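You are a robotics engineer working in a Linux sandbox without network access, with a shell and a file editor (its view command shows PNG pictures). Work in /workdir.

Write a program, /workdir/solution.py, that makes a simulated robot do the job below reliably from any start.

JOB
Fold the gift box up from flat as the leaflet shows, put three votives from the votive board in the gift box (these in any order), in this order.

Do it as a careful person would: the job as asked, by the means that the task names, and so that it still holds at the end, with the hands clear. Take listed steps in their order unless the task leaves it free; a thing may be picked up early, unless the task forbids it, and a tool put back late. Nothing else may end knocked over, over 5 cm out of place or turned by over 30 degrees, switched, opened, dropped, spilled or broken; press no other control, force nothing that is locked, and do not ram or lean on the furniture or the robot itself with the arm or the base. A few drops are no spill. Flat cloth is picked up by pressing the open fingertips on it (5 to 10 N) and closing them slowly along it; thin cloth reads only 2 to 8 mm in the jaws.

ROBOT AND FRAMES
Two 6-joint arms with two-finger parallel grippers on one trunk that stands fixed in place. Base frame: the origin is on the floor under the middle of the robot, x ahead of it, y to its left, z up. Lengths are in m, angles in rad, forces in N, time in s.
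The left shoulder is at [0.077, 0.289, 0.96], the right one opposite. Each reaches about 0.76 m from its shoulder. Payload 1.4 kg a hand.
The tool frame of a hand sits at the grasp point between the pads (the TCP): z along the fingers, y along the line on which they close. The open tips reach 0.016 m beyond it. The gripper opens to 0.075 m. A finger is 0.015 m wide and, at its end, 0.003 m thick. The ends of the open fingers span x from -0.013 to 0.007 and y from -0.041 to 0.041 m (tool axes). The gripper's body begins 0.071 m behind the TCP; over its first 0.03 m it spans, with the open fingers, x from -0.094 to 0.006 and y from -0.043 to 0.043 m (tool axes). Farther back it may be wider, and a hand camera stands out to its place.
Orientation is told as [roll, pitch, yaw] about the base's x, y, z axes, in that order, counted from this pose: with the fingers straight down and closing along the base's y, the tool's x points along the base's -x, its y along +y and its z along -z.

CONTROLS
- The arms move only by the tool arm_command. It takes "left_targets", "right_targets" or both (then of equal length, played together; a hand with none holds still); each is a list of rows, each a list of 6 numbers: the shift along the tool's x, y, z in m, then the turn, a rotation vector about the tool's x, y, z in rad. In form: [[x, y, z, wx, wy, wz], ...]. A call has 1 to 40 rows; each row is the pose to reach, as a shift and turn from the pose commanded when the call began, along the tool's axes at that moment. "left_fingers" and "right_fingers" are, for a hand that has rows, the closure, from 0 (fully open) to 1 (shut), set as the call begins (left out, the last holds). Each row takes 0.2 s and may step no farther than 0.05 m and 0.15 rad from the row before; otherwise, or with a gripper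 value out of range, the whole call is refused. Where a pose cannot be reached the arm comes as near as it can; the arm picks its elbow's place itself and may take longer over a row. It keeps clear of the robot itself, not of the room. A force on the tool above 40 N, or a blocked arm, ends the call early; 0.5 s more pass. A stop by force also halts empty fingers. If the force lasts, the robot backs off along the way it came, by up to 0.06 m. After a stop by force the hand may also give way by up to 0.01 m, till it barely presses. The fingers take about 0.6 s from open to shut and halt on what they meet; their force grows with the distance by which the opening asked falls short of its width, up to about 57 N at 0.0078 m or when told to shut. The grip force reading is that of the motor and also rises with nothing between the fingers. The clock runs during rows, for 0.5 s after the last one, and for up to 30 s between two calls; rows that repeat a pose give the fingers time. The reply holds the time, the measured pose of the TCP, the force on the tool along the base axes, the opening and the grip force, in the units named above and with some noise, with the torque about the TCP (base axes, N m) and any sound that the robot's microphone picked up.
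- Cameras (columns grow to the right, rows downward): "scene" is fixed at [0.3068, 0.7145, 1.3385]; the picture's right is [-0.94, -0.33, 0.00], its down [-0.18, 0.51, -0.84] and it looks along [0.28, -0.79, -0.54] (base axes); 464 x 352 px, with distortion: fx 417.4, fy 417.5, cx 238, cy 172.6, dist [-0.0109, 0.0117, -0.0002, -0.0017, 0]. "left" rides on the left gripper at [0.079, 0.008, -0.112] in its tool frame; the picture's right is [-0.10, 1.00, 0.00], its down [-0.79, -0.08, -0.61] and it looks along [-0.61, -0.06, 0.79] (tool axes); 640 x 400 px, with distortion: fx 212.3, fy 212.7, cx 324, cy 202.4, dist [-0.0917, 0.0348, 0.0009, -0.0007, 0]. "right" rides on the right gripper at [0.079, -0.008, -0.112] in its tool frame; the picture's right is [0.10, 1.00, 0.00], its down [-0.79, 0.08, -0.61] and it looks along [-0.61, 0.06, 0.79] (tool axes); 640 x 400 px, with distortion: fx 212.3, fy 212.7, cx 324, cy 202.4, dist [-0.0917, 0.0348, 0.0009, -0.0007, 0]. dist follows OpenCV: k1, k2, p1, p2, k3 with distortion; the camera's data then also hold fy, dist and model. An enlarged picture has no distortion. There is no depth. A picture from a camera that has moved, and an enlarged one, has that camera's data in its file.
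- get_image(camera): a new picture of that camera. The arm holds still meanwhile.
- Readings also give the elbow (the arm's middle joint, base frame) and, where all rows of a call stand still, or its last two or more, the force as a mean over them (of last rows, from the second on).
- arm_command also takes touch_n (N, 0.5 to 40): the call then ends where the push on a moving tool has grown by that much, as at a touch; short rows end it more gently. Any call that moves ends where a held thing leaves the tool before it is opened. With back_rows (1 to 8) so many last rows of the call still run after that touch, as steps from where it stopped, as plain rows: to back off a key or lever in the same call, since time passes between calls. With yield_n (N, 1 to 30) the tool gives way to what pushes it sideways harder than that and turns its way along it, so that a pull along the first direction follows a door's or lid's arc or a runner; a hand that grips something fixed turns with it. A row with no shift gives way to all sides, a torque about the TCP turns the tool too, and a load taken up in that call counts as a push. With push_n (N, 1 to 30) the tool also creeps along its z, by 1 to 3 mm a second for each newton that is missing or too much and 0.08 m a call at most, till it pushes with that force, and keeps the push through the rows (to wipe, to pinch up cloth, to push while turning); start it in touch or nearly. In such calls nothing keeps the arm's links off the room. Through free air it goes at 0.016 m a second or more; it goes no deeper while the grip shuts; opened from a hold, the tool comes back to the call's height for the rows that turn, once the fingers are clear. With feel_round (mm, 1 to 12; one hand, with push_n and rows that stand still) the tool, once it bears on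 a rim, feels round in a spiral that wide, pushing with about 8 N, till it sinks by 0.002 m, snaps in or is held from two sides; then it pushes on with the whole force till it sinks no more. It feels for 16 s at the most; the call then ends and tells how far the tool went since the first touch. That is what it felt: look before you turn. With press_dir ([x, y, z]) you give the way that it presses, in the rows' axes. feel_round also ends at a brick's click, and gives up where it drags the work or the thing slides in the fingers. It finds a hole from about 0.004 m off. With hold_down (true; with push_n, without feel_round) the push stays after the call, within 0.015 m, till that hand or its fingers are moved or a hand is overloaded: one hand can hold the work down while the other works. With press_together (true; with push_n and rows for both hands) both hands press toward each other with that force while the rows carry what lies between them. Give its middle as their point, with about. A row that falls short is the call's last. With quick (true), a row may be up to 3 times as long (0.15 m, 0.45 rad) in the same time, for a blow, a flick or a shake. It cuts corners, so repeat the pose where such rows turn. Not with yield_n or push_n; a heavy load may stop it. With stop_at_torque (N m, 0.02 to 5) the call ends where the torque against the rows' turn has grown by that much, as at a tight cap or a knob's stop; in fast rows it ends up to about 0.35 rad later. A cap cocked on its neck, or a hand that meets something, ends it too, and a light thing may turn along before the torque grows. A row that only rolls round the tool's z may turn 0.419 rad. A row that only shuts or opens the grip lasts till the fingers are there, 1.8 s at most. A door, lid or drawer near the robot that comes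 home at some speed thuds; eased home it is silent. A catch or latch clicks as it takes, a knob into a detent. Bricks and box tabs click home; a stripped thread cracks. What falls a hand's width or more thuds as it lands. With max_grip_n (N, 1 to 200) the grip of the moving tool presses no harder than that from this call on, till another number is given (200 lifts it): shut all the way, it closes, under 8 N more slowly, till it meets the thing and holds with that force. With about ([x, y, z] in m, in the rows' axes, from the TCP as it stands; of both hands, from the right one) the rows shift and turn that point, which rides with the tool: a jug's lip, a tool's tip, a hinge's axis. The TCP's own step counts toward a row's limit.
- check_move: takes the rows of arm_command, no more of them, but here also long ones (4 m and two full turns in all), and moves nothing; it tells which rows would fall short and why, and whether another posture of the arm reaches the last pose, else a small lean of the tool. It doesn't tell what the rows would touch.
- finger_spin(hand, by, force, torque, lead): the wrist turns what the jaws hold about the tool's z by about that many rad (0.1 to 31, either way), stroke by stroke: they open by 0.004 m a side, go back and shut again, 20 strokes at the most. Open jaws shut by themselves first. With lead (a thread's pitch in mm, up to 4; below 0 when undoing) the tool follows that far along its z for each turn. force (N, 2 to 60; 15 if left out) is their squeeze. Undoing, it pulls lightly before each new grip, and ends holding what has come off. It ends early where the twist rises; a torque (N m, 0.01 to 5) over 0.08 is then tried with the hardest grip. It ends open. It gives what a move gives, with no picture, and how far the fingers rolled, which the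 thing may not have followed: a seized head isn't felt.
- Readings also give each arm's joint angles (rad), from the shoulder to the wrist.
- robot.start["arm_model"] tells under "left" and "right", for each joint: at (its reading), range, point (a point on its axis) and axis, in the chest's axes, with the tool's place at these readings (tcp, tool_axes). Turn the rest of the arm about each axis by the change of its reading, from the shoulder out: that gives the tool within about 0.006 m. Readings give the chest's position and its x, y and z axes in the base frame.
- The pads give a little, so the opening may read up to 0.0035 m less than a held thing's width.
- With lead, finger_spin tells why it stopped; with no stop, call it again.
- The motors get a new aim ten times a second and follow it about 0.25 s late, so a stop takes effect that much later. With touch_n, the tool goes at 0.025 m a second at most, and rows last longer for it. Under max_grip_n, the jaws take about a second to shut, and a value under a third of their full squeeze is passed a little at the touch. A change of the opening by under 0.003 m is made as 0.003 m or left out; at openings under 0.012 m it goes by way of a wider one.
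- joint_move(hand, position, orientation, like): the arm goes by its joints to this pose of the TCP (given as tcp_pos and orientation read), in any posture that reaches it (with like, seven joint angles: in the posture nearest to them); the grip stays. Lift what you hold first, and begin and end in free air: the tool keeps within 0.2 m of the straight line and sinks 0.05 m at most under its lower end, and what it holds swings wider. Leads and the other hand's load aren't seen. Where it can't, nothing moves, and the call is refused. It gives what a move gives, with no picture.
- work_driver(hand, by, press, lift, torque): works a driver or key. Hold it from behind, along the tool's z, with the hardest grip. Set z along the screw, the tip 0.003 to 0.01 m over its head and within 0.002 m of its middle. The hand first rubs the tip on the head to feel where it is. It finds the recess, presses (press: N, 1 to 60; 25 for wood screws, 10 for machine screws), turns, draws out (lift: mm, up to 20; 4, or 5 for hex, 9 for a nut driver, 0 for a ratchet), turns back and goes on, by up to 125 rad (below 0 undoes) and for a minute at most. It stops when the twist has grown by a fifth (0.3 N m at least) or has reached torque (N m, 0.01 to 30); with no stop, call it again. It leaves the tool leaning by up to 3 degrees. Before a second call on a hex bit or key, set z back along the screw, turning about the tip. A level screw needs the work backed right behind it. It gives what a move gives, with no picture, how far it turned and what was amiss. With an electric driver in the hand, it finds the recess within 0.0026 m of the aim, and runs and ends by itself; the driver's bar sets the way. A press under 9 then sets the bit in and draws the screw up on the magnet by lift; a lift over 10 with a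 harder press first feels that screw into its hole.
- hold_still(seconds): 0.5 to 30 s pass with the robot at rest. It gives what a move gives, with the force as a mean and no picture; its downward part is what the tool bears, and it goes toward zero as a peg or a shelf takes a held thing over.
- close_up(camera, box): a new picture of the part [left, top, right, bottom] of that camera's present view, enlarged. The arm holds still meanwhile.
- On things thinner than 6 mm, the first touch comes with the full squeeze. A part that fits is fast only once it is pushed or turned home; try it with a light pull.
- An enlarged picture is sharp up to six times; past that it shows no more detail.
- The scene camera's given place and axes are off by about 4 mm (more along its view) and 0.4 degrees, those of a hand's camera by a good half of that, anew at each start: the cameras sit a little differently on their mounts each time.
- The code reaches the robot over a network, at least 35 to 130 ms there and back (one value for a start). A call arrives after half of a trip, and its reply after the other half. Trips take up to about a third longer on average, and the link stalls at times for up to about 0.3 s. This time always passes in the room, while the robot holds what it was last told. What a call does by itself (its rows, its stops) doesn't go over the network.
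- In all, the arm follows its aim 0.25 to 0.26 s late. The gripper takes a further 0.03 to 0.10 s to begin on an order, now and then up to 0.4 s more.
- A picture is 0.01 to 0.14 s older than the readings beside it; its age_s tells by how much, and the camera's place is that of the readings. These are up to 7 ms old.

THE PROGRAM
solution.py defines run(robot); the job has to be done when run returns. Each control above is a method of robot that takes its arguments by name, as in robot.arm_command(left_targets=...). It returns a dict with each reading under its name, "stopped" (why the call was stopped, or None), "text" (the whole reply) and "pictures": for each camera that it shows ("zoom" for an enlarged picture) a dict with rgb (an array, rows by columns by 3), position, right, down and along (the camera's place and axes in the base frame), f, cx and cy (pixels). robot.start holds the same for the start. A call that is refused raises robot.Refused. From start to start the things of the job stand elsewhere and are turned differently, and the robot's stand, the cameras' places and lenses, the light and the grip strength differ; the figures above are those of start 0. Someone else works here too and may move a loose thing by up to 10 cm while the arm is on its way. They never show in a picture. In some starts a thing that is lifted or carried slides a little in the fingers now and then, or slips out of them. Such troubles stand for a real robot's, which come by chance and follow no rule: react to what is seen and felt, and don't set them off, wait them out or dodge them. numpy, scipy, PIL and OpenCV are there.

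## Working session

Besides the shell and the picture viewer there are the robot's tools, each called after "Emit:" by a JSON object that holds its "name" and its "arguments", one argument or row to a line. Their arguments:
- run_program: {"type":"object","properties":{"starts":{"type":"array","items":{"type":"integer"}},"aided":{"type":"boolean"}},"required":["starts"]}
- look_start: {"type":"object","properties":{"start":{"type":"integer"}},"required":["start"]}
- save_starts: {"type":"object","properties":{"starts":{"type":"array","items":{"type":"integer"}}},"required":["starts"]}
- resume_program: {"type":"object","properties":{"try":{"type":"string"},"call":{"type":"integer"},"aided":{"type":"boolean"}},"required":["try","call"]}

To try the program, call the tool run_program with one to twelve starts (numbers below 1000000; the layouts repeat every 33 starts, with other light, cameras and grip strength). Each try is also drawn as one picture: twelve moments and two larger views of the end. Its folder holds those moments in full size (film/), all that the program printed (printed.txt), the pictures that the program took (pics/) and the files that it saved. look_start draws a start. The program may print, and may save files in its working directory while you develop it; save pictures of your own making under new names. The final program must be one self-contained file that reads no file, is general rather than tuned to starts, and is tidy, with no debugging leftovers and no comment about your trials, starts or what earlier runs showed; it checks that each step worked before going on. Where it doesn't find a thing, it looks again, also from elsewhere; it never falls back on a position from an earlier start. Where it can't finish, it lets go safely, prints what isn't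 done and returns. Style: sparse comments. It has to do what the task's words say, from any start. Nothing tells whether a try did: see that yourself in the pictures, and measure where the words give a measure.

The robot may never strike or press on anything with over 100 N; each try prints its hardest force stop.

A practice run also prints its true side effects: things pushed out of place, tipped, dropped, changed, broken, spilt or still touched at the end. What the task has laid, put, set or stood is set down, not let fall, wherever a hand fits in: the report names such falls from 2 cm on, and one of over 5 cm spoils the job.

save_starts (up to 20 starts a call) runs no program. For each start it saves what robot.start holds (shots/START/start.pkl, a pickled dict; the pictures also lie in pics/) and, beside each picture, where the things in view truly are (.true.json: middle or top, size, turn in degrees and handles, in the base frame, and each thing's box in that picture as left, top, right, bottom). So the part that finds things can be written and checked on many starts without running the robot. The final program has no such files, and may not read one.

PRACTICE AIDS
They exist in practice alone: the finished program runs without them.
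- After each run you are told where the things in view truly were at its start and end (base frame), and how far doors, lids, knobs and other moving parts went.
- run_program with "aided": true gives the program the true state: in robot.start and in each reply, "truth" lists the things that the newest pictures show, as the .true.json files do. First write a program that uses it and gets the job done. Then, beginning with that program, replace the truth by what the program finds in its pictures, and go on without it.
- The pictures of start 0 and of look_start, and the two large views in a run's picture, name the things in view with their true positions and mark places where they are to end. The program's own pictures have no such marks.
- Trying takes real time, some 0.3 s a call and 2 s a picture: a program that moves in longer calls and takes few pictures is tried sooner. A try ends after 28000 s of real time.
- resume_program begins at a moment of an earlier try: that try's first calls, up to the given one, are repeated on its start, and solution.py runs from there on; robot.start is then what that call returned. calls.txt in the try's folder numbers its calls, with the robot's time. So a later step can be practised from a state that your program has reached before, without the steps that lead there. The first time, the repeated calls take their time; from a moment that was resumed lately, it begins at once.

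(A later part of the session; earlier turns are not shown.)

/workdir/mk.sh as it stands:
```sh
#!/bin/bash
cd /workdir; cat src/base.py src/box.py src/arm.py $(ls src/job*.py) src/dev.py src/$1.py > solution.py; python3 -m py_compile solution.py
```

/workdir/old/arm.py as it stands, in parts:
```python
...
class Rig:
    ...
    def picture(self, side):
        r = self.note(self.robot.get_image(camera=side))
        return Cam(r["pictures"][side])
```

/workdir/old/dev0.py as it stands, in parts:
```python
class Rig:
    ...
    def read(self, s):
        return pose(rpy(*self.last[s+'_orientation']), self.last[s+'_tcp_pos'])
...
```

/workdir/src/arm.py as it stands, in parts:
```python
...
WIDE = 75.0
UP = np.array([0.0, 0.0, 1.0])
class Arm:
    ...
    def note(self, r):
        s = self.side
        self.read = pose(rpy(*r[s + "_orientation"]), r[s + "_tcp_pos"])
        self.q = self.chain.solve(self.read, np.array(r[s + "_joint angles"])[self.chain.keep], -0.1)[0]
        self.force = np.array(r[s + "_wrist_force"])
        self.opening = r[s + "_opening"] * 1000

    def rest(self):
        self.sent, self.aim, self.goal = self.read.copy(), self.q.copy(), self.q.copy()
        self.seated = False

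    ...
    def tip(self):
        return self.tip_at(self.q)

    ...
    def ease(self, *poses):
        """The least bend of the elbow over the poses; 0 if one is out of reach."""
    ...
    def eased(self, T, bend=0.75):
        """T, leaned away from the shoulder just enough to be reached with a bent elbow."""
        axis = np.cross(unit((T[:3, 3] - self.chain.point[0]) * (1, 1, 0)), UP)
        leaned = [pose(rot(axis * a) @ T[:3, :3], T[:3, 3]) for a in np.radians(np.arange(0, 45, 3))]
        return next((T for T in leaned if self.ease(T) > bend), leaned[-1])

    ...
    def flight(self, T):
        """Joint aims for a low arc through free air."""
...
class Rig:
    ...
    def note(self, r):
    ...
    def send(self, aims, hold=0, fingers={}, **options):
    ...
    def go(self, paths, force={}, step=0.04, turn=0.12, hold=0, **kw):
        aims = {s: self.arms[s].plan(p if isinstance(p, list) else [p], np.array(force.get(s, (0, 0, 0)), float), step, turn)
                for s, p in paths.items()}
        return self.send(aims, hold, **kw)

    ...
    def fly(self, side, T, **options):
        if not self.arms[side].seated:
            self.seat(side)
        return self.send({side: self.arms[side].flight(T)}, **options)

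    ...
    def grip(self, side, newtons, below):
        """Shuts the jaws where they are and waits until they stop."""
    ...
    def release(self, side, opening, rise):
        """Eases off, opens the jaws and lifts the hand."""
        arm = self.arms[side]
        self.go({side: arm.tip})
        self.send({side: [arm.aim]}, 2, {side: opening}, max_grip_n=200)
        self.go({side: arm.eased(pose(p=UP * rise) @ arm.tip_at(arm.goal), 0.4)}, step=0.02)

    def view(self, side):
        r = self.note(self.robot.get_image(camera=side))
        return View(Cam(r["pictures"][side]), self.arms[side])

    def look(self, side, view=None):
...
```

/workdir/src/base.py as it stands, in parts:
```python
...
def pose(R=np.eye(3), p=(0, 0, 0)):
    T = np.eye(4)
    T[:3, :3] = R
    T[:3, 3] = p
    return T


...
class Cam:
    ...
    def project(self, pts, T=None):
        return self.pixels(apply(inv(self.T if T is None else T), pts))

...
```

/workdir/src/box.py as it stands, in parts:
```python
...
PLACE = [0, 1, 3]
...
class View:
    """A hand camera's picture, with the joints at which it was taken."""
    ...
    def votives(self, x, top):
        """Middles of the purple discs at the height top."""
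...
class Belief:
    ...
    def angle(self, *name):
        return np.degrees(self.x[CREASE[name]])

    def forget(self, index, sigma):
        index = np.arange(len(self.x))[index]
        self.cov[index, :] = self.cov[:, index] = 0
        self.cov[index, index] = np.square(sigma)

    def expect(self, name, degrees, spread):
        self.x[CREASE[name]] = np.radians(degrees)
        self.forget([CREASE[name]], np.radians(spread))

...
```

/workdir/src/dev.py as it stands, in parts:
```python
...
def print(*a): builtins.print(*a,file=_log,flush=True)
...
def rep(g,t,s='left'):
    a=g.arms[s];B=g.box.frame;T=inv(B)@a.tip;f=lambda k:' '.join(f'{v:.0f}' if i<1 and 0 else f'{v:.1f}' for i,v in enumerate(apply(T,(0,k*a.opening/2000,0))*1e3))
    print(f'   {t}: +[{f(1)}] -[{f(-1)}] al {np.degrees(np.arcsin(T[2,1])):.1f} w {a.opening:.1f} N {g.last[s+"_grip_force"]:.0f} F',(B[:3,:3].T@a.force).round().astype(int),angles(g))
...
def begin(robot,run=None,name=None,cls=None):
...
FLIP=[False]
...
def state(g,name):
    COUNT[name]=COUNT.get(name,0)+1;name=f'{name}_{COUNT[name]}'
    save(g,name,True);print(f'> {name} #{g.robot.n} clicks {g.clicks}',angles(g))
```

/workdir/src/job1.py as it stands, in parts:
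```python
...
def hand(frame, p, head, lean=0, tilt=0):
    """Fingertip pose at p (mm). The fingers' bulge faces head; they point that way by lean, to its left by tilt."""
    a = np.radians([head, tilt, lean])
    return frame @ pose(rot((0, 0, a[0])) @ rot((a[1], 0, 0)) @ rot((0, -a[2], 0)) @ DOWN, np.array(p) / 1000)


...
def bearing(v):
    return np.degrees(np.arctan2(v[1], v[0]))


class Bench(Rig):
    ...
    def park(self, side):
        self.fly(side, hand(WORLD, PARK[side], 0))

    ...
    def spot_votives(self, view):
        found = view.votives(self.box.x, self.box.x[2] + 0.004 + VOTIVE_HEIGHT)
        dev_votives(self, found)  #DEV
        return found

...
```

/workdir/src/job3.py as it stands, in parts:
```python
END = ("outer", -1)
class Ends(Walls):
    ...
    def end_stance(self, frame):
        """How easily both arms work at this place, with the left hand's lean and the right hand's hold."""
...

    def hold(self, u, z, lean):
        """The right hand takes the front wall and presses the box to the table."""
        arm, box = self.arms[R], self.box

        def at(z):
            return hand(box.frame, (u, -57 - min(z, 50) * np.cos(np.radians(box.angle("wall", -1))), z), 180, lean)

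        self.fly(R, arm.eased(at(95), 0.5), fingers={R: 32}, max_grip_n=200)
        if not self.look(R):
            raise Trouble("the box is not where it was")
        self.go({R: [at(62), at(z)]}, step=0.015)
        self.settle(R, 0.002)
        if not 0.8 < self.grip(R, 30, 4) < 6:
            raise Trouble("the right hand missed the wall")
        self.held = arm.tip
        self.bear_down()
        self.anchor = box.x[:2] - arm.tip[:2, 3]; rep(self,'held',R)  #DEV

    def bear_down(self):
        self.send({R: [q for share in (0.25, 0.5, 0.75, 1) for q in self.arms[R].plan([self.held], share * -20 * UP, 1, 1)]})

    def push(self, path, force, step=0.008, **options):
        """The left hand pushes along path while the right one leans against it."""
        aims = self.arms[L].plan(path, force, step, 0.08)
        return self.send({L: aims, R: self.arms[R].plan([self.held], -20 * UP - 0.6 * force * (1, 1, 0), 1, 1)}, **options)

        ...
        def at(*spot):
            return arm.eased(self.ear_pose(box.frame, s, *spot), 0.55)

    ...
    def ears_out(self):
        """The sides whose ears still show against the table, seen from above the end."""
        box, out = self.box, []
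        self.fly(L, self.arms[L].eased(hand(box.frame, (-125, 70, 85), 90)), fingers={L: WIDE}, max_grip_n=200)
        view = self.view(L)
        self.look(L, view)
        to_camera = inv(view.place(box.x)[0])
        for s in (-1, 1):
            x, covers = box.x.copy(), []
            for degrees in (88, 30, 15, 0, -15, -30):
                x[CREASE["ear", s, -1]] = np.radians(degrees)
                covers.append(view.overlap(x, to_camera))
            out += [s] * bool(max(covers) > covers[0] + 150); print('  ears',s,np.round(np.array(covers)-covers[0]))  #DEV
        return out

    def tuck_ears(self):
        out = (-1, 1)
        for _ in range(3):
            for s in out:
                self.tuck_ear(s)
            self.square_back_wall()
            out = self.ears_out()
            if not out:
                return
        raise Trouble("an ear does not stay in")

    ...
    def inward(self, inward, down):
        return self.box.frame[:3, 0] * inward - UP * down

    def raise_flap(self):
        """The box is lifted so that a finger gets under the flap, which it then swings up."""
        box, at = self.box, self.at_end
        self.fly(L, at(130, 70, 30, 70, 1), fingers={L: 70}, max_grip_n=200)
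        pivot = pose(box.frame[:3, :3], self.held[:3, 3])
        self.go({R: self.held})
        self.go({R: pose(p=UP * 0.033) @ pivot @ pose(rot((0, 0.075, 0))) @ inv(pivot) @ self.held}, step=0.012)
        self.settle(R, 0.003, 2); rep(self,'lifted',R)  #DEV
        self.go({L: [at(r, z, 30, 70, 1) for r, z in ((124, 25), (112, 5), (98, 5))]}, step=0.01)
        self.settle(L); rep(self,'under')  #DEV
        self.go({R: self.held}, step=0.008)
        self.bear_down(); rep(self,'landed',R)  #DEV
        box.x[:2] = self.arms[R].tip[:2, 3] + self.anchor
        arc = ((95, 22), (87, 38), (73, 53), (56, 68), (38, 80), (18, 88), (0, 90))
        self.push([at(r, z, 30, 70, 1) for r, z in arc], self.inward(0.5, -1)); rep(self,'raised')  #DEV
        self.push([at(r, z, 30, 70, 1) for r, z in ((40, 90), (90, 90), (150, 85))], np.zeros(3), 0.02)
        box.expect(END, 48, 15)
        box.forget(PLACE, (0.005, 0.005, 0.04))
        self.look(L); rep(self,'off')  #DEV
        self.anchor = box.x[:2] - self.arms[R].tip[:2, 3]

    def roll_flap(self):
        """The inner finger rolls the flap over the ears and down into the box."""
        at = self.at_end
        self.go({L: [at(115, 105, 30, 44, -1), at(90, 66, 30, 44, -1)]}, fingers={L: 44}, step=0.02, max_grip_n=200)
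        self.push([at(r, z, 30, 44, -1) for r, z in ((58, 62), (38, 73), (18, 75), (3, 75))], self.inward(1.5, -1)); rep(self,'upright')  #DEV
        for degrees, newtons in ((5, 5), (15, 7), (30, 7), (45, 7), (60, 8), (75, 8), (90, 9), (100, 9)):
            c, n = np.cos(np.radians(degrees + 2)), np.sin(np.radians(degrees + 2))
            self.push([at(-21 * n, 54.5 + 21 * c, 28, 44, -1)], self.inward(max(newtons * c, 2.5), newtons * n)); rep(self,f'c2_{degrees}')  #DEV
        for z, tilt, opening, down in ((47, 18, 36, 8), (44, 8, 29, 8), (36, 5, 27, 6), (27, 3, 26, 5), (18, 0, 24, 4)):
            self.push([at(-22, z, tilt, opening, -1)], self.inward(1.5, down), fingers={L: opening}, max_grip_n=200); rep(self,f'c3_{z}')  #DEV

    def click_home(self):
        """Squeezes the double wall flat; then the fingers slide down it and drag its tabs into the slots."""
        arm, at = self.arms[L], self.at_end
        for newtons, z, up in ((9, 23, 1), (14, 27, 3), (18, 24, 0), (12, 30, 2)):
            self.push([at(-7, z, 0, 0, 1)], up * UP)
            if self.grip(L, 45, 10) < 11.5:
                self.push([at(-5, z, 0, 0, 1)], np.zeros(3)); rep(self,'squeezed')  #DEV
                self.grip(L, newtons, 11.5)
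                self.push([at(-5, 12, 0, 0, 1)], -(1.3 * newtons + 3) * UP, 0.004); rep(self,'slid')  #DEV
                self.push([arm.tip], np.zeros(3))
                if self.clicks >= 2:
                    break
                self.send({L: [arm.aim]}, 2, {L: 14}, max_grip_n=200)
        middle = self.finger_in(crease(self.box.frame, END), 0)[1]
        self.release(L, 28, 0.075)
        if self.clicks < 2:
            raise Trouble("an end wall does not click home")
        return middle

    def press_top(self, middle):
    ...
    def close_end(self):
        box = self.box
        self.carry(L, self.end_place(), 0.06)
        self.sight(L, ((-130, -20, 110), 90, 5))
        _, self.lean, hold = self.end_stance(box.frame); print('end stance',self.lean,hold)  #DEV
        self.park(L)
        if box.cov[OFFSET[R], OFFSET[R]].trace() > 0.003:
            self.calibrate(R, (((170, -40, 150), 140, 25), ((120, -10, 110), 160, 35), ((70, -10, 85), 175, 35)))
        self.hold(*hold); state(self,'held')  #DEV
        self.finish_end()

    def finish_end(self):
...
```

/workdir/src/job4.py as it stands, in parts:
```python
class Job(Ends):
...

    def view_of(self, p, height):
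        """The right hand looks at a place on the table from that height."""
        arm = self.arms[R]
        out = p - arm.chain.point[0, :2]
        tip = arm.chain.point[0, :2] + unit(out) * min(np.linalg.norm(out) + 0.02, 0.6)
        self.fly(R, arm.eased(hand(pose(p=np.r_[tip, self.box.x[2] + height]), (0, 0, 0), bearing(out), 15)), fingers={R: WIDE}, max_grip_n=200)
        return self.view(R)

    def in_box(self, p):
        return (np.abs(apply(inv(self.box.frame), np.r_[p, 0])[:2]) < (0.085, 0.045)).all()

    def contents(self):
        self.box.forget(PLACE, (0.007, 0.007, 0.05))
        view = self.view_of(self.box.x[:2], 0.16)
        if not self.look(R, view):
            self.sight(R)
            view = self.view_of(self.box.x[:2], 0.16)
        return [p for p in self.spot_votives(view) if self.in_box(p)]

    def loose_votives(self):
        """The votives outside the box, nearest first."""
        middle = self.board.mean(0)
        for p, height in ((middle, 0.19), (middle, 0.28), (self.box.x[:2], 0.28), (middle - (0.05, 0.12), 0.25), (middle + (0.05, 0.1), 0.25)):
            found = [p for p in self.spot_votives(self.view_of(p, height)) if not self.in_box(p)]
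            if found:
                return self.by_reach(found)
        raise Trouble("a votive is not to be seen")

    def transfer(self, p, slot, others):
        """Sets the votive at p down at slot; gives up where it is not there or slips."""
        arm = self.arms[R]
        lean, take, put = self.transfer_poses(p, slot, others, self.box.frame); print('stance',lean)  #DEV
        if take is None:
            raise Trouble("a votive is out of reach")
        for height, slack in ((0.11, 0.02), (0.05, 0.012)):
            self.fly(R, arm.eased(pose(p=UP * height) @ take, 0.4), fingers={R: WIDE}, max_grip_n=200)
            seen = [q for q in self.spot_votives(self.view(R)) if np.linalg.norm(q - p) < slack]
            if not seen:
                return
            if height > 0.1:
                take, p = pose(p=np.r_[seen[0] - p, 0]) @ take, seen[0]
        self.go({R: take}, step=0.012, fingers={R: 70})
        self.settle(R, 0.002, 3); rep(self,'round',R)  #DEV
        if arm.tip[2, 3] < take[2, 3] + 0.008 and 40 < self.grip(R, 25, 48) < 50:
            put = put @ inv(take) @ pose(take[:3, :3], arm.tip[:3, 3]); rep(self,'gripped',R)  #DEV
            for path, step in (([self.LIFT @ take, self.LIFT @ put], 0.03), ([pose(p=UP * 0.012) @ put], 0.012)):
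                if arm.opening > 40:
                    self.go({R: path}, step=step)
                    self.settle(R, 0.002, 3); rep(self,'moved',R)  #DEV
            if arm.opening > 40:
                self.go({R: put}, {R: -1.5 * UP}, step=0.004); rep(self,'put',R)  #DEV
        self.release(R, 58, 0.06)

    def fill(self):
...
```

```bash
cd /workdir; cut -c1-210 runs/079_start9/log.txt | sed -E 's/ (l|r)(fe|be|ow|wt|iw)=(8[5-9]|9[0-2])//g; s/ (e|o|t|i|w)[-+]+=(8[5-9]|9[0-4])(~[0-9])?//g' | head -90
```

```text
  TEXT stopped in row 1 (right hand): the force on the tool passed its limit at 40 N (the readings are from after the stop); the commanded pose is now the measured one
   squeezed: +[-103.4 -14.2 23.7] -[-94.9 -14.2 23.7] al 0.1 w 8.5 N 43 F [-1 -1  0] riw=108 rwt=72 box 0.471 0.087 110
  TEXT stopped in row 1 (right hand): the arm was blocked; the commanded pose is now the measured one
   eased: +[-102.6 -14.7 23.7] -[-94.1 -14.7 23.7] al -0.0 w 8.5 N 42 F [-1  0  2] riw=108 rwt=72 box 0.471 0.087 110
  TEXT stopped in row 3 (right hand): the arm was blocked; the commanded pose is now the measured one
   slid: +[-102.5 -14.1 22.8] -[-94.0 -14.1 22.8] al -0.0 w 8.5 N 43 F [ 0 -1  3] riw=108 rwt=72 box 0.471 0.087 110
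  TEXT stopped in row 5 (right hand): the arm was blocked; the commanded pose is now the measured one
   slid: +[-102.4 -14.1 22.6] -[-93.9 -14.2 22.6] al -0.1 w 8.5 N 42 F [-1 -2  4] riw=108 rwt=72 box 0.471 0.087 110
  TEXT stopped in row 2 (right hand): the arm was blocked; the commanded pose is now the measured one
   open: +[-104.1 -13.4 22.1] -[-90.5 -13.4 22.1] al -0.3 w 13.6 N 0 F [0 1 0] riw=103 rwt=76 box 0.471 0.087 110
  TEXT stopped in row 1 (right hand): the arm was blocked; the commanded pose is now the measured one
  TEXT stopped in row 3 (right hand): the arm was blocked; the commanded pose is now the measured one
   squeezed: +[-102.7 -16.0 25.3] -[-93.9 -16.1 25.3] al -0.0 w 8.8 N 42 F [0 0 2] riw=102 rwt=78 box 0.471 0.088 110 t1
   eased: +[-102.7 -16.1 25.3] -[-93.9 -16.2 25.3] al -0.0 w 8.8 N 42 F [ 0 -1  0] riw=102 rwt=78 box 0.471 0.088 110 t1
  TEXT stopped in row 4 (right hand): the arm was blocked; the commanded pose is now the measured one
   slid: +[-102.8 -15.5 24.4] -[-94.0 -15.6 24.4] al -0.0 w 8.8 N 42 F [-1 -1  3] riw=102 rwt=78 box 0.471 0.088 110
  TEXT heard: click, click
   slid: +[-104.1 -14.1 1.8] -[-94.9 -14.2 1.8] al 0.1 w 9.2 N 14 F [ 0  0 19] riw=96 box 0.471 0.088 110
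   released: +[-115.9 -10.4 73.1] -[-87.7 -10.6 72.9] al 0.5 w 28.2 N 0 F [ 1 -1 -1] riw=95 box 0.471 0.088 110
   top11: +[-97.8 -0.1 56.1] -[-97.8 -0.1 56.1] al 0.1 w 0.0 N 31 F [ 0 -1 13] riw=95 box 0.472 0.088 110
   top22: +[-97.6 -0.6 54.2] -[-97.6 -0.6 54.2] al -0.1 w 0.0 N 31 F [ 1 -2 24] box 0.472 0.088 110
   top0: +[-98.7 1.1 57.2] -[-98.7 1.1 57.2] al 0.3 w 0.0 N 31 F [ 0 -2  6] box 0.472 0.088 110
> end_1 #504 clicks 2 box 0.472 0.088 110
carry -1 [ 0.055 -0.058  0.036] [-0.05  0.   -1.  ] 3 3 [ 0.483  0.06  -1.606]
   carried: +[55.0 -58.9 35.4] -[55.0 -56.5 35.4] al -0.3 w 2.4 N 19 F [-3  3  0] box 0.476 0.060 88
  look#512 r 122 s0.01 0.481 0.066 0.743 -90.5 | T box 0.476 0.059 88
  look#514 r 104 s0.01 0.481 0.066 0.743 -91.4 | T box 0.476 0.059 88
  votives 
> fill_1 #514 clicks 2 box 0.476 0.059 88
  votives [ 539 -103][ 6 10] [ 612 -262][10 11] [ 575 -182][ 8 11]
stance 36
  votives [ 611 -263][ 9 10] [ 574 -183][ 7 10] [ 537 -104][4 9]
  votives [ 611 -262][ 9 11] [ 574 -182][ 7 11] [ 536 -104][3 9]
   round: +[134.9 49.7 33.4] -[198.9 77.3 33.1] al 0.2 w 69.7 N 0 F [1 0 1] box 0.476 0.059 88
   gripped: +[146.8 54.6 32.9] -[188.3 72.5 32.8] al 0.2 w 45.2 N 22 F [ 0 -1  2] box 0.476 0.059 88
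   moved: +[-67.2 -21.3 94.4] -[-56.7 22.7 94.2] al 0.2 w 45.2 N 21 F [ 4 -5  0] box 0.476 0.059 88
   moved: +[-69.5 -19.1 40.2] -[-58.8 24.8 40.4] al -0.2 w 45.2 N 21 F [0 0 0] box 0.476 0.059 88
   put: +[-67.3 -21.9 34.3] -[-56.6 22.0 33.9] al 0.5 w 45.2 N 22 F [0 0 5] box 0.476 0.059 88
  look#535 r 85 s0.01 0.482 0.067 0.743 -91.4 | T box 0.476 0.059 88
  votives [484 127][6 6]
> fill_2 #535 clicks 2 box 0.476 0.059 88
  votives [ 613 -262][11 11] [ 576 -181][ 9 12]
stance 22
  votives [ 615 -262][13 11] [ 578 -181][11 12]
  votives [ 616 -262][14 11] [ 578 -180][11 13]
   round: +[211.9 94.1 30.3] -[279.7 111.4 30.4] al -0.1 w 70.0 N 0 F [ 1 -2  0] box 0.476 0.059 88
   gripped: +[224.6 98.9 33.3] -[267.7 109.9 33.5] al -0.2 w 44.5 N 23 F [ 0 -3  1] box 0.476 0.059 88
   moved: +[-16.6 -16.8 99.0] -[7.2 20.8 99.2] al -0.2 w 44.5 N 22 F [ 1  0 -1] box 0.476 0.059 88
   moved: +[-16.4 -15.6 40.2] -[7.5 22.0 40.2] al -0.0 w 44.5 N 22 F [ 2 -2  1] box 0.476 0.059 88
   put: +[-13.4 -19.2 33.2] -[10.3 18.4 33.0] al 0.2 w 44.5 N 23 F [ 1 -1  5] box 0.476 0.059 88
  look#558 r 88 s0.01 0.480 0.069 0.743 -91.3 | T box 0.476 0.059 88
  votives [482 129][4 8] [473  74][-1 15]
> fill_3 #558 clicks 2 box 0.476 0.059 88
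  votives [ 612 -262][10 11]
stance 22
  votives [ 607 -264][5 9]
  votives [ 627 -261][25 12]
  look#566 r 98 s0.01 0.480 0.069 0.743 -91.4 | T box 0.476 0.059 88
  votives [482 129][4 8] [477  65][3 6]
> fill_4 #566 clicks 2 box 0.476 0.059 88
  votives [ 612 -262][10 11]
stance 22
  votives [ 574 -267][-28   6]
  look#572 r 102 s0.01 0.480 0.068 0.743 -91.4 | T box 0.476 0.059 88
  votives [482 128][4 7] [478  65][4 6]
> fill_5 #572 clicks 2 box 0.476 0.059 88
  votives [ 613 -262][11 11]
stance 22
  votives [ 617 -262][15 11]
  votives [ 618 -261][16 12]
   round: +[290.6 144.1 32.8] -[360.0 150.8 32.6] al 0.2 w 69.7 N 0 F [-1  1  1] box 0.476 0.059 88
   gripped: +[302.6 146.9 32.9] -[347.6 151.3 32.6] al 0.3 w 45.2 N 22 F [-1 -3  2] box 0.476 0.059 88
   moved: +[52.6 -23.5 97.1] -[58.3 21.3 97.0] al 0.1 w 45.2 N 22 F [-2  3  0] box 0.476 0.059 88
   moved: +[50.6 -22.4 39.4] -[56.4 22.4 39.5] al -0.1 w 45.2 N 21 F [-1  1  0] box 0.476 0.059 88
   put: +[53.7 -26.7 31.1] -[59.6 18.1 30.5] al 0.7 w 45.2 N 22 F [ 1 -1  6] box 0.476 0.059 88
  look#593 r 94 s0.02 0.479 0.069 0.743 -91.3 | T box 0.476 0.059 88
  votives [481 129][3 8] [472  75][-2 16]
> fill_6 #593 clicks 2 box 0.476 0.059 88
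  votives 
  votives 
  votives 
  votives 
  votives 
Traceback (most recent call last):
  File "solution.py", line 1696, in run
    g.fill();g.park(R);print('> DONE')
    ~~~~~~^^
  File "solution.py", line 1586, in fill
    p, *others = self.loose_votives()
                 ~~~~~~~~~~~~~~~~~~^^
```

```bash
cd /workdir; ls runs/079_start9/pics | grep -v json | tail -22 | tr '\n' ' '; grep -n get_image runs/079_start9/calls.txt | tail -22 | tr '\n' ' '
```

```text
576_right.png 592_right.png 594_right.png 596_right.png 598_right.png 615_right.png 617_right.png 619_right.png 621_right.png 623_right.png 626_right.png 628_right.png 630_right.png 632_right.png 634_right.png 636_right.png 651_right.png 653_right.png 655_right.png 657_right.png 660_right.png 662_right.png 520:520 778.3 s get_image 535:535 798.5 s get_image 537:537 801.6 s get_image 539:539 803.0 s get_image 541:541 804.7 s get_image 558:558 827.4 s get_image 560:560 830.6 s get_image 562:562 833.2 s get_image 564:564 835.6 s get_image 566:566 839.5 s get_image 568:568 842.6 s get_image 570:570 845.4 s get_image 572:572 848.9 s get_image 574:574 852.0 s get_image 576:576 854.0 s get_image 578:578 855.3 s get_image 593:593 876.2 s get_image 595:595 879.4 s get_image 597:597 880.8 s get_image 599:599 883.9 s get_image 601:601 888.1 s get_image 603:603 890.7 s get_image 
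```

```bash
cd /workdir; python3 -c "
import cv2,numpy as np
r=lambda n:cv2.imread(f'runs/079_start9/pics/{n}_right.png')
cv2.imwrite('v/a.png',np.vstack([np.hstack([r(621),r(628)]),np.hstack([r(651),r(626)])]))"
```

```text
(no output)
```

View /workdir/v/a.png

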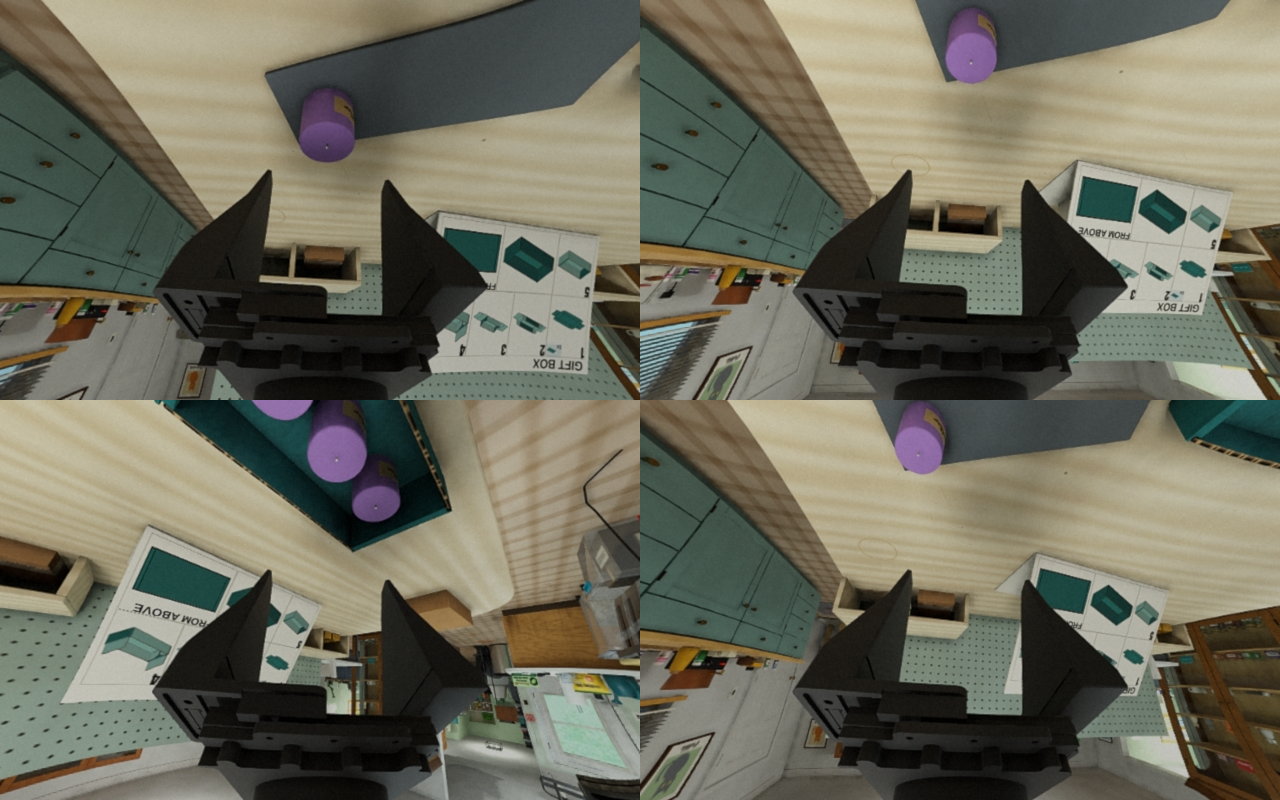

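```bash
cd /workdir; cat vt.py | head -40; cat runs/079_start9/pics/621_right.json | cut -c1-600
```

```text
from lay3 import *
exec(''.join(open(f'src/{f}.py').read() for f in('base','box','arm')))
import time
for i in range(33):
    st=pickle.load(open(f'shots/{i}/start.pkl','rb'));out=''
    T=np.array([t['centre'][:2] for t in things(i,'votive')])
    for s in SIDES:
        a=Arm(s,st);v=View(Cam(st['pictures'][s]),a);f=v.votives(np.zeros(46),.792)
        out+=f' | {s[0]} '+' '.join(str(((p-T[np.linalg.norm(T-p,axis=1).argmin()])*1e3).round().astype(int)) for p in f)
    print(i,out)
{"position": [0.4805, -0.2896, 0.9278], "right": [-0.1353, 0.9908, -0.0027], "down": [0.5389, 0.0759, 0.839], "along": [0.8314, 0.1121, -0.5442], "f": 212.3, "cx": 324.0, "cy": 202.4, "fy": 212.7, "dist": [-0.0917, 0.0348, 0.0009, -0.0007, 0], "model": "radial", "age_s": 0.041}
```

```bash
cd /workdir; cat > vt2.py <<'E'
import json,sys
exec(''.join(open(f'src/{f}.py').read() for f in('base','box')))
class A: q=np.zeros(6);side='right'
def load(path):
    d=json.load(open(path+'.json'));d['rgb']=cv2.imread(path+'.png')[:,:,::-1]
    v=View(Cam(d),A);v.place=lambda x:(v.cam.T,None,None);return v
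if __name__=='__main__':
    ims=[]
    for n in (619,621,628,651):
        v=load(f'runs/079_start9/pics/{n}_right');f=v.votives(None,.793);print(n,np.round(f,3))
        im=np.clip(v.purple*400,0,255).astype(np.uint8);im=cv2.cvtColor(im,cv2.COLOR_GRAY2BGR)
        for p in f:
            a=np.linspace(0,6.3,30);c=v.cam.project(np.c_[p[0]+.023*np.cos(a),p[1]+.023*np.sin(a),a*0+.793])
            cv2.polylines(im,[c.round().astype(np.int32)],True,(0,0,255))
        ims.append(cv2.resize(im[:180,200:440],None,fx=2,fy=2))
    cv2.imwrite('v/a.png',np.vstack([np.hstack(ims[:2]),np.hstack(ims[2:])]))
E
python3 vt2.py
```

```text
619 [[ 0.578 -0.272]]
621 [[ 0.596 -0.272]]
628 [[ 0.549 -0.275]]
651 [[0.466 0.1  ]
 [0.461 0.041]]
```

View /workdir/v/a.png

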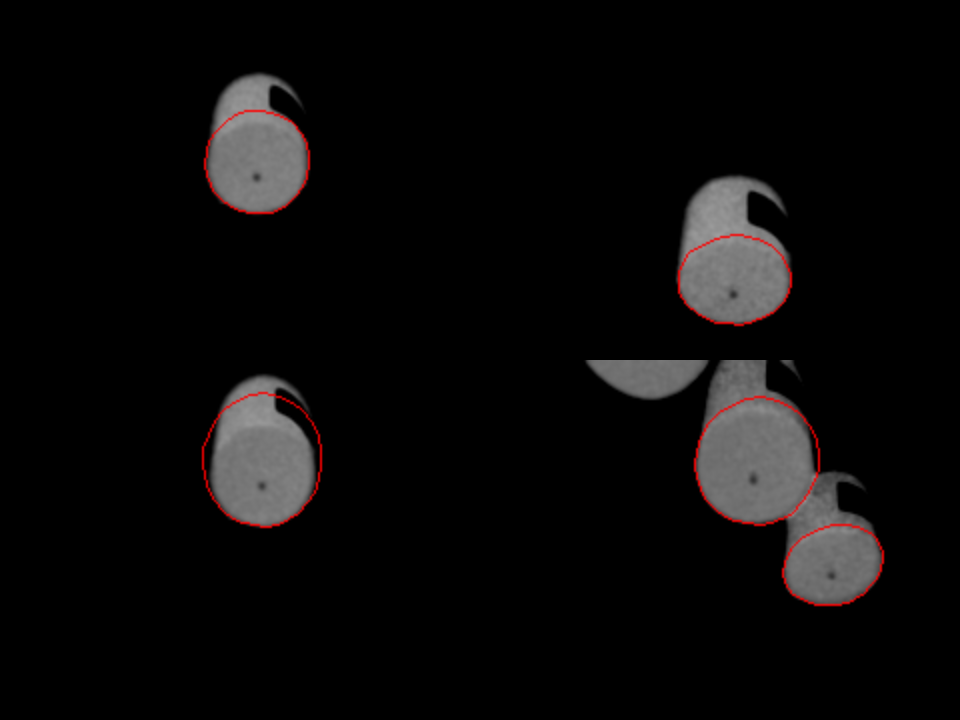

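```bash
cd /workdir; python3 - <<'E'
p='src/arm.py';s=open(p).read()
s=s.replace('''        r = self.note(self.robot.get_image(camera=side))
        return View(Cam(r["pictures"][side]), self.arms[side])
''','''        """A picture taken with the arm at rest."""
        arm = self.arms[side]
        for _ in range(4):
            before = arm.q
            r = self.note(self.robot.get_image(camera=side))
            if np.abs(arm.q - before).max() < 0.003:
                break
            print('  moving',np.degrees(arm.q-before).round(2))  #DEV
        return View(Cam(r["pictures"][side]), arm)
''')
s=s.replace("return self.send({side: self.arms[side].flight(T)}, **options)","return self.send({side: self.arms[side].flight(T)}, 1, **options)")
open(p,'w').write(s)

p='src/job3.py';s=open(p).read()
s=s.replace("hand(box.frame, (-125, 70, 85), 90)","hand(box.frame, (-85, 0, 85), 0)")
a=s.index("        for newtons, z, up in (");b=s.index("        middle = self.finger_in")
s=s[:a]+'''        for newtons in (10, 14, 8, 18, 12):
            self.push([at(-7, 26, 0, 0, 1)], UP)
            if self.grip(L, 40, 10) < 11.5:
                self.push([at(-5, 28, 0, 0, 1)], np.zeros(3)); rep(self,'squeezed')  #DEV
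                self.send({L: [arm.aim]}, 2, {L: 12.5}, max_grip_n=200); rep(self,'eased')  #DEV
                self.push([at(-5, 25, 0, 0, 1)], -7 * UP, 0.004); rep(self,'down')  #DEV
                self.grip(L, newtons, 10); rep(self,'light')  #DEV
                self.push([at(-5, 14, 0, 0, 1)], -(1.3 * newtons + 3) * UP, 0.004); rep(self,'slid')  #DEV
                self.push([arm.tip], np.zeros(3))
                if self.clicks >= 2:
                    break
            self.send({L: [arm.aim]}, 2, {L: 14}, max_grip_n=200)
'''+s[b:]
s=s.replace('''        self.go({R: self.held}, step=0.008)
        self.bear_down(); rep(self,'landed',R)  #DEV
''','''        if right.opening > 0.8:
            self.go({R: self.held}, step=0.008)
        if right.opening < 0.8 or right.tip[2, 3] > self.held[2, 3] + 0.008:
            print('  LOST HOLD',right.opening,right.tip[2,3]-self.held[2,3])  #DEV
            self.go({L: [at(r, z, 30, 70, 1) for r, z in ((135, 10), (150, 85))]}, step=0.015)
            self.release(R, 32, 0.07)
            box.forget(PLACE, (0.015, 0.015, 0.11))
            return self.hold()
        self.bear_down(); rep(self,'landed',R)  #DEV
''')
s=s.replace("        box, at = self.box, self.at_end\n","        box, at, right = self.box, self.at_end, self.arms[R]\n")
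s=s.replace("box.x[:2] = self.arms[R].tip[:2, 3] + self.anchor","box.x[:2] = right.tip[:2, 3] + self.anchor").replace("self.anchor = box.x[:2] - self.arms[R].tip[:2, 3]","self.anchor = box.x[:2] - right.tip[:2, 3]")
s=s.replace('''    def hold(self, u, z, lean):
        """The right hand takes the front wall and presses the box to the table."""
        arm, box = self.arms[R], self.box
''','''    def hold(self):
        """The right hand takes the front wall and presses the box to the table."""
        arm, box = self.arms[R], self.box
        _, self.lean, (u, z, lean) = self.end_stance(box.frame); print('end stance',self.lean,u,z,lean)  #DEV
''')
s=s.replace("        _, self.lean, hold = self.end_stance(box.frame); print('end stance',self.lean,hold)  #DEV\n","")
s=s.replace("self.hold(*hold); state","self.hold(); state")
s=s.replace("""        for _ in range(3):
            if box.angle(*END) < 25:""","""        for _ in range(5):
            if box.angle(*END) < 25:""")
open(p,'w').write(s)

p='src/job4.py';s=open(p).read()
a=s.index("    def view_of");b=s.index("    def in_box")
s=s[:a]+'''    def view_of(self, p, distance):
        """The right hand points at a place on the table from that distance and takes a picture."""
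        arm, target = self.arms[R], pose(p=np.r_[p, self.box.x[2] + 0.04])
        stands = [hand(target, (0, 0, 0), bearing(p - arm.chain.point[0, :2]), lean) @ pose(p=(0, 0, -distance)) for lean in range(5, 60, 10)]
        self.fly(R, next((T for T in stands if arm.ease(T) > 0.7), stands[-1]), fingers={R: WIDE}, max_grip_n=200)
        return self.view(R)

'''+s[b:]
s=s.replace("self.view_of(self.box.x[:2], 0.16)","self.view_of(self.box.x[:2], 0.2)")
s=s.replace("for p, height in ((middle, 0.19), (middle, 0.28), (self.box.x[:2], 0.28), (middle - (0.05, 0.12), 0.25), (middle + (0.05, 0.1), 0.25)):","for p in (middle, self.box.x[:2], middle - (0.05, 0.15), middle + (0.1, 0.1), middle + (-0.12, 0.1)):")
s=s.replace("self.view_of(p, height))","self.view_of(p, 0.22))")
s=s.replace('''        for height, slack in ((0.11, 0.02), (0.05, 0.012)):
            self.fly(R, arm.eased(pose(p=UP * height) @ take, 0.4), fingers={R: WIDE}, max_grip_n=200)
            seen = [q for q in self.spot_votives(self.view(R)) if np.linalg.norm(q - p) < slack]
            if not seen:
                return
            if height > 0.1:
                take, p = pose(p=np.r_[seen[0] - p, 0]) @ take, seen[0]
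''','''        for back, slack in ((0.07, 0.02), (0, 0.008)):
            self.fly(R, pose(p=UP * 0.045) @ take @ pose(p=(0, 0, -back)), fingers={R: WIDE}, max_grip_n=200)
            seen = [q for q in self.spot_votives(self.view(R)) if np.linalg.norm(q - p) < slack]
            if not seen:
                return
            take, p = pose(p=np.r_[seen[0] - p, 0]) @ take, seen[0]
''')
open(p,'w').write(s)
E
cat > src/e1.py <<'E'
def run(robot):
    g=begin(robot,'076_start9','held_2');FLIP[0]=True
    try:
        g.ears_out()
        g.finish_end()
        g.fill();g.park(R);print('> DONE')
    except Exception:
        import traceback;print(traceback.format_exc()[-900:])
E
./mk.sh e1; cat > sh.sh <<'E'
#!/bin/bash
# sh.sh run [exclude-regex] [width]: log with settled angles hidden
cd /workdir; for d in runs/$1*; do echo "== $d"; grep -vE "${2:-^NONE}" $d/log.txt | sed -E 's/ (l|r)(fe|be|ow|wt|iw)=(8[6-9]|9[0-2])//g; s/ (b|f)w=(8[6-9]|9[0-2])//g; s/ (e|o|t|i|w)[-+]+=(8[5-9]|9[0-4])(~[0-9])?//g' | cut -c1-${3:-170}; done
E
chmod +x sh.sh
```

```text
(no output)
```

Emit:
{"name": "resume_program", "arguments": {
  "try": "076_start9",
  "call": 402,
  "aided": true
}}

```text
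start 9: the program ran to its end; ended at 764 s after 116 calls; force stops 0; side effects: fair box back is still touched; picture: runs/080_start9/film.png
truly, at the start (base frame, m): gift box middle [0.526, 0.204, 0.741], turned -86.0 degrees; votive middle [0.567, -0.192, 0.769], turned -157.0 degrees; gift box inside top [0.53, 0.204, 0.743], turned -86.0 degrees; votive middle [0.602, -0.272, 0.769], turned -157.0 degrees; votive middle [0.533, -0.112, 0.769], turned -157.0 degrees; gift box right front ear middle [0.454, 0.074, 0.741], turned to 0.0 degrees (shut 90.0, open 0.0); gift box front wall middle [0.443, 0.198, 0.741], turned to -0.0 degrees (shut 90.0, open 0.0); gift box right outer wall middle [0.536, 0.075, 0.741], turned to 0.0 degrees (shut 90.0, open 0.0); gift box left front ear middle [0.435, 0.322, 0.741], turned to 0.0 degrees (shut 90.0, open 0.0); gift box right wall top middle [0.538, 0.045, 0.741], turned to -0.0 degrees (shut 90.0, open 0.0); gift box right inner wall middle [0.54, 0.015, 0.741], turned to -0.0 degrees (shut 90.0, open 0.0); gift box left outer wall middle [0.516, 0.334, 0.741], turned to 0.0 degrees (shut 90.0, open 0.0)
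truly, at the end (base frame, m): gift box middle [0.473, 0.086, 0.742], turned 108.0 degrees; votive middle [0.567, -0.193, 0.769], turned -157.0 degrees; gift box inside top [0.469, 0.085, 0.743], turned 108.0 degrees; votive middle [0.602, -0.273, 0.769], turned -157.0 degrees; votive middle [0.533, -0.113, 0.769], turned -157.0 degrees; gift box back wall middle [0.419, 0.068, 0.768], turned to 89.4 degrees (shut 90.0, open 0.0); gift box right inner wall middle [0.43, 0.216, 0.785], turned to 26.6 degrees (shut 90.0, open 0.0); gift box left inner wall middle [0.504, -0.005, 0.769], turned to 90.1 degrees (shut 90.0, open 0.0); gift box right back ear middle [0.411, 0.171, 0.767], turned to 89.5 degrees (shut 90.0, open 0.0); gift box left outer wall middle [0.506, -0.012, 0.768], turned to 89.5 degrees (shut 90.0, open 0.0); gift box left wall top middle [0.505, -0.009, 0.795], turned to 89.1 degrees (shut 90.0, open 0.0); gift box right front ear middle [0.471, 0.193, 0.767], turned to 83.9 degrees (shut 90.0, open 0.0); gift box right outer wall middle [0.432, 0.208, 0.749], turned to 17.4 degrees (shut 90.0, open 0.0); gift box right wall top middle [0.425, 0.231, 0.761], turned to 83.6 degrees (shut 90.0, open 0.0); gift box left front ear middle [0.535, 0.001, 0.767], turned to 89.5 degrees (shut 90.0, open 0.0); gift box front wall middle [0.527, 0.104, 0.768], turned to 89.7 degrees (shut 90.0, open 0.0)
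truly, parts that move: gift box right front ear turns from 90 (shut) to 0 (open) degrees: 0 at the start, -29.8 to 162.8 on the way, 83.9 at the end; gift box front wall turns from 90 (shut) to 0 (open) degrees: -0 at the start, -0 to 89.9 on the way, 89.7 at the end; gift box right outer wall turns from 90 (shut) to 0 (open) degrees: 0 at the start, -6.6 to 81.8 on the way, 17.4 at the end; gift box left front ear turns from 90 (shut) to 0 (open) degrees: 0 at the start, 0 to 89.5 on the way, 89.5 at the end; gift box right wall top turns from 90 (shut) to 0 (open) degrees: -0 at the start, -0 to 138.8 on the way, 83.6 at the end; gift box right inner wall turns from 90 (shut) to 0 (open) degrees: -0 at the start, -0 to 55.6 on the way, 26.6 at the end; gift box left outer wall turns from 90 (shut) to 0 (open) degrees: 0 at the start, 0 to 89.5 on the way, 89.5 at the end; gift box back wall turns from 90 (shut) to 0 (open) degrees: 89.9 at the start, 89.3 to 91 on the way, 89.4 at the end
```

```bash
cd /workdir; ./sh.sh 080 "c2_|c3_|ear[0-9]|behind|moved"
```

```text
== runs/080_start9
  look#404 l 55 s0.01 0.468 0.102 0.745 -67.1 e--=-17 e+-=-31 | T rbe=-16 rfe=-30 box 0.465 0.096 111
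  ears -1 [   0.   81.  263.  690. 1223.  639.]
  ears 1 [   0.   21.  114. -130.  200. 1238.]
   squared: +[-71.3 63.3 36.9] -[-71.3 63.3 36.9] al 0.3 w 0.0 N 0 F [3 5 0] rfe=84 box 0.466 0.097 111 t2
  look#426 l 60 s0.01 0.468 0.102 0.745 -67.2 | T rfe=84 box 0.466 0.098 111 t2
  ears -1 [   0. -114. -127. -137. -218. -250.]
  ears 1 [    0.    -2.  -121.  -780. -1364. -1629.]
> ears_1 #426 clicks 2 rfe=84 box 0.466 0.098 111 t2
   lifted: +[51.8 -56.3 47.9] -[51.8 -53.9 47.9] al 0.0 w 2.4 N 27 F [-1  2 -1] rfe=84 box 0.466 0.094 111 t1
   under: +[-202.4 -17.9 4.1] -[-141.7 -17.3 39.0] al -29.9 w 70.0 N 1 F [-2  0 -1] rfe=84 box 0.470 0.084 110 t1
  LOST HOLD 2.4 0.026914103020791447
end stance 0 50 18 33
  look#441 r 67 s0.01 0.472 0.102 0.745 -68.3 | T rfe=84 box 0.470 0.095 111
   held: +[54.6 -59.1 12.9] -[54.6 -56.7 12.9] al 0.0 w 2.4 N 30 F [-1  0 17] rfe=84 box 0.468 0.094 110 t2
   lifted: +[50.1 -58.4 49.3] -[50.1 -56.0 49.3] al -0.1 w 2.4 N 29 F [-1  3 -1] rfe=84 box 0.466 0.096 110 t5
   under: +[-202.2 -14.9 5.8] -[-141.6 -14.7 40.8] al -30.0 w 70.0 N 0 F [-1 -2  2] rfe=84 row=-7 box 0.469 0.089 109 t4
   landed: +[55.7 -60.8 12.1] -[55.7 -58.4 12.1] al 0.2 w 2.4 N 31 F [ 0  0 23] rfe=84 riw=3 row=7 rwt=4 box 0.470 0.090 109 t1
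   raised: +[-104.0 -17.2 92.1] -[-43.5 -17.1 127.3] al -30.2 w 70.0 N 0 F [-2 -4  0] riw=6 row=82 rwt=7 box 0.470 0.090 109 t1
  look#455 l 162 s0.06 0.475 0.097 0.744 -69.4 o-=39~15 | T rfe=85 riw=1 row=38 rwt=1 box 0.470 0.090 109 t1
   off: +[-256.9 -25.7 84.6] -[-196.3 -23.5 119.7] al -30.0 w 70.0 N 0 F [0 0 1] rfe=85 riw=1 row=38 rwt=1 box 0.470 0.090 109 t1
> flap_1 #455 clicks 0 rfe=85 riw=1 row=38 rwt=1 box 0.470 0.090 109 t1
   upright: +[-135.4 -18.2 61.3] -[-98.0 -18.1 84.9] al -32.2 w 44.2 N 0 F [-1 -4  3] riw=56 row=47 rwt=33 box 0.473 0.085 108
> rolled_1 #470 clicks 0 rbe=135 rfe=136 riw=40 row=36 box 0.473 0.085 108
   squeezed: +[-99.8 -14.5 44.4] -[-99.8 -14.5 44.4] al -0.6 w 0.0 N 21 F [0 0 3] rbe=103 rfe=103 riw=45 row=23 rwt=94 box 0.473 0.085 108
   eased: +[-110.9 -15.1 43.7] -[-98.0 -15.2 43.6] al 0.4 w 12.9 N 0 F [-1  0  2] rbe=105 rfe=104 riw=46 row=22 rwt=95 box 0.473 0.085 108
   down: +[-114.3 -15.3 13.7] -[-101.4 -15.4 13.3] al 1.7 w 12.9 N 0 F [-1  0  2] rbe=102 rfe=102 riw=52 row=7 rwt=123 box 0.473 0.085 108
   light: +[-107.5 -15.1 13.2] -[-107.2 -15.1 13.2] al 1.6 w 0.3 N 0 F [-1  1  3] rbe=102 rfe=102 riw=51 row=6 rwt=125 box 0.473 0.085 108
   slid: +[-107.8 -15.2 5.7] -[-107.5 -15.2 5.7] al 1.8 w 0.3 N 0 F [-1  0 15] rbe=102 rfe=102 riw=50 rwt=132 box 0.473 0.085 108
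   squeezed: +[-98.5 -17.8 27.8] -[-97.8 -17.8 27.8] al 0.1 w 0.7 N 0 F [2 3 0] rbe=102 rfe=102 riw=40 row=10 rwt=120 box 0.473 0.086 108
   eased: +[-106.4 -19.2 28.3] -[-93.8 -19.2 28.2] al 0.4 w 12.6 N 0 F [1 3 0] rbe=105 rfe=104 riw=40 row=12 rwt=120 box 0.473 0.086 108
   down: +[-107.4 -18.5 16.8] -[-94.8 -18.5 16.7] al 0.6 w 12.6 N 0 F [0 1 3] rbe=109 rfe=107 riw=43 row=9 rwt=128 box 0.473 0.086 108
   light: +[-101.3 -18.6 13.4] -[-101.3 -18.6 13.4] al 0.6 w 0.0 N 45 F [ 0 -2  3] rbe=104 rfe=104 riw=43 row=6 rwt=131 box 0.473 0.086 108
   slid: +[-102.6 -18.1 5.0] -[-102.6 -18.1 5.0] al 1.0 w 0.0 N 45 F [ 0  0 19] rbe=103 rfe=103 riw=43 rwt=139 box 0.473 0.086 108
   squeezed: +[-95.4 -18.5 28.4] -[-95.4 -18.5 28.4] al -0.5 w 0.0 N 45 F [2 2 0] rbe=100 rfe=96 riw=38 row=5 rwt=122 box 0.473 0.086 108
   eased: +[-103.2 -19.7 28.4] -[-90.3 -19.7 28.5] al -0.3 w 12.9 N 0 F [ 2  1 -1] rbe=112 rfe=99 riw=37 row=9 rwt=121 box 0.473 0.086 108
   down: +[-103.8 -19.5 16.6] -[-90.9 -19.6 16.7] al -0.3 w 12.9 N 0 F [0 0 2] rbe=116 rfe=102 riw=40 row=4 rwt=130 box 0.473 0.086 108
   light: +[-94.3 -18.2 13.5] -[-94.3 -18.2 13.5] al -1.0 w 0.0 N 29 F [ 1 -1  2] rbe=110 rfe=104 riw=43 row=5 rwt=132 box 0.473 0.086 108
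   slid: +[-95.8 -18.2 5.6] -[-95.8 -18.2 5.6] al -0.5 w 0.0 N 30 F [ 0 -1 10] rbe=112 rfe=106 riw=44 row=5 rwt=137 box 0.473 0.086 108
   squeezed: +[-97.1 -17.1 29.3] -[-96.8 -17.1 29.3] al -0.1 w 0.3 N 0 F [2 2 0] rbe=101 riw=39 row=3 rwt=120 box 0.473 0.086 108
   eased: +[-106.4 -17.3 29.5] -[-94.2 -17.4 29.3] al 0.5 w 12.2 N 0 F [1 1 0] rbe=105 riw=37 row=4 rwt=118 box 0.473 0.086 108
   down: +[-106.4 -16.6 18.1] -[-94.2 -16.7 18.0] al 0.6 w 12.2 N 1 F [ 1 -1  2] rbe=110 rfe=97 riw=41 rwt=127 box 0.473 0.086 108
   light: +[-96.6 -14.4 14.9] -[-96.6 -14.4 14.9] al -0.4 w 0.0 N 27 F [0 0 2] rbe=104 rfe=104 riw=44 row=6 rwt=130 box 0.473 0.086 108
   slid: +[-100.1 -15.0 4.1] -[-100.1 -15.0 4.1] al 0.7 w 0.0 N 27 F [ 1  0 23] rbe=105 rfe=106 riw=43 rwt=139 box 0.473 0.086 108
   squeezed: +[-95.9 -17.1 27.4] -[-95.6 -17.1 27.4] al -0.6 w 0.3 N 0 F [3 2 0] rbe=103 rfe=96 riw=39 row=3 rwt=123 box 0.473 0.086 108
   eased: +[-104.3 -18.2 27.4] -[-92.1 -18.3 27.5] al -0.4 w 12.2 N 0 F [ 1  2 -1] rbe=108 rfe=96 riw=38 row=6 rwt=121 box 0.473 0.086 108
   down: +[-104.9 -17.8 16.8] -[-92.7 -17.8 16.9] al -0.3 w 12.2 N 0 F [0 0 2] rbe=112 rfe=101 riw=40 row=2 rwt=130 box 0.473 0.086 108
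   light: +[-96.2 -16.5 13.8] -[-96.2 -16.5 13.8] al -1.0 w 0.0 N 45 F [1 0 3] rbe=106 rfe=104 riw=42 row=6 rwt=132 box 0.473 0.086 108
   slid: +[-98.0 -16.6 5.0] -[-98.0 -16.6 5.0] al -0.6 w 0.0 N 45 F [ 0  0 16] rbe=108 rfe=105 riw=43 rwt=139 box 0.473 0.086 108
Traceback (most recent call last):
  File "solution.py", line 1691, in run
    g.finish_end()
    ~~~~~~~~~~~~^^
  File "solution.py", line 1492, in finish_end
    self.press_top(self.click_home())
                   ~~~~~~~~~~~~~~~^^
  File "solution.py", line 1455, in click_home
    raise Trouble("an end wall does not click home")
<run_path>.Trouble: an end wall does not click home
```

```bash
cd /workdir; python3 - <<'E'
p='src/job3.py';s=open(p).read()
s=s.replace("[at(115, 105, 30, 44, -1), at(90, 66, 30, 44, -1)]","[at(118, 102, 30, 44, -1), at(81, 37, 30, 44, -1)]")
s=s.replace("""        self.push([at(r, z, 30, 44, -1) for r, z in ((58, 62), (38, 73), (18, 75), (3, 75))], self.inward(1.5, -1)); rep(self,'upright')  #DEV
""","""        self.push([at(r, z, 30, 44, -1) for r, z in ((68, 38), (54, 56), (40, 71), (18, 76), (3, 75))], self.inward(1.5, -1)); rep(self,'upright')  #DEV
""")
s=s.replace("""            if self.grip(L, 40, 10) < 11.5:
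""","""            if self.grip(L, 40, 10) < 7:
                break
            if arm.opening < 11.5:
""")
open(p,'w').write(s)
E
cat > src/e1.py <<'E'
def run(robot):
    g=begin(robot,'080_start9','flap_1');FLIP[0]=True;self=g;box=g.box
    try:
        self.roll_flap(); state(self,'rolled')
        self.press_top(self.click_home())
        for name, degrees in ((END, 90), (("top", -1), 90), (("inner", -1), 90), (("wall", -1), 90), (("wall", 1), 90)):
            box.expect(name, degrees, 1)
        self.park(L)
        self.release(R, 32, 0.08)
        self.park(R); state(self,'end')
        g.fill();g.park(R);print('> DONE')
    except Exception:
        import traceback;print(traceback.format_exc()[-900:])
E
./mk.sh e1
```

```text
(no output)
```

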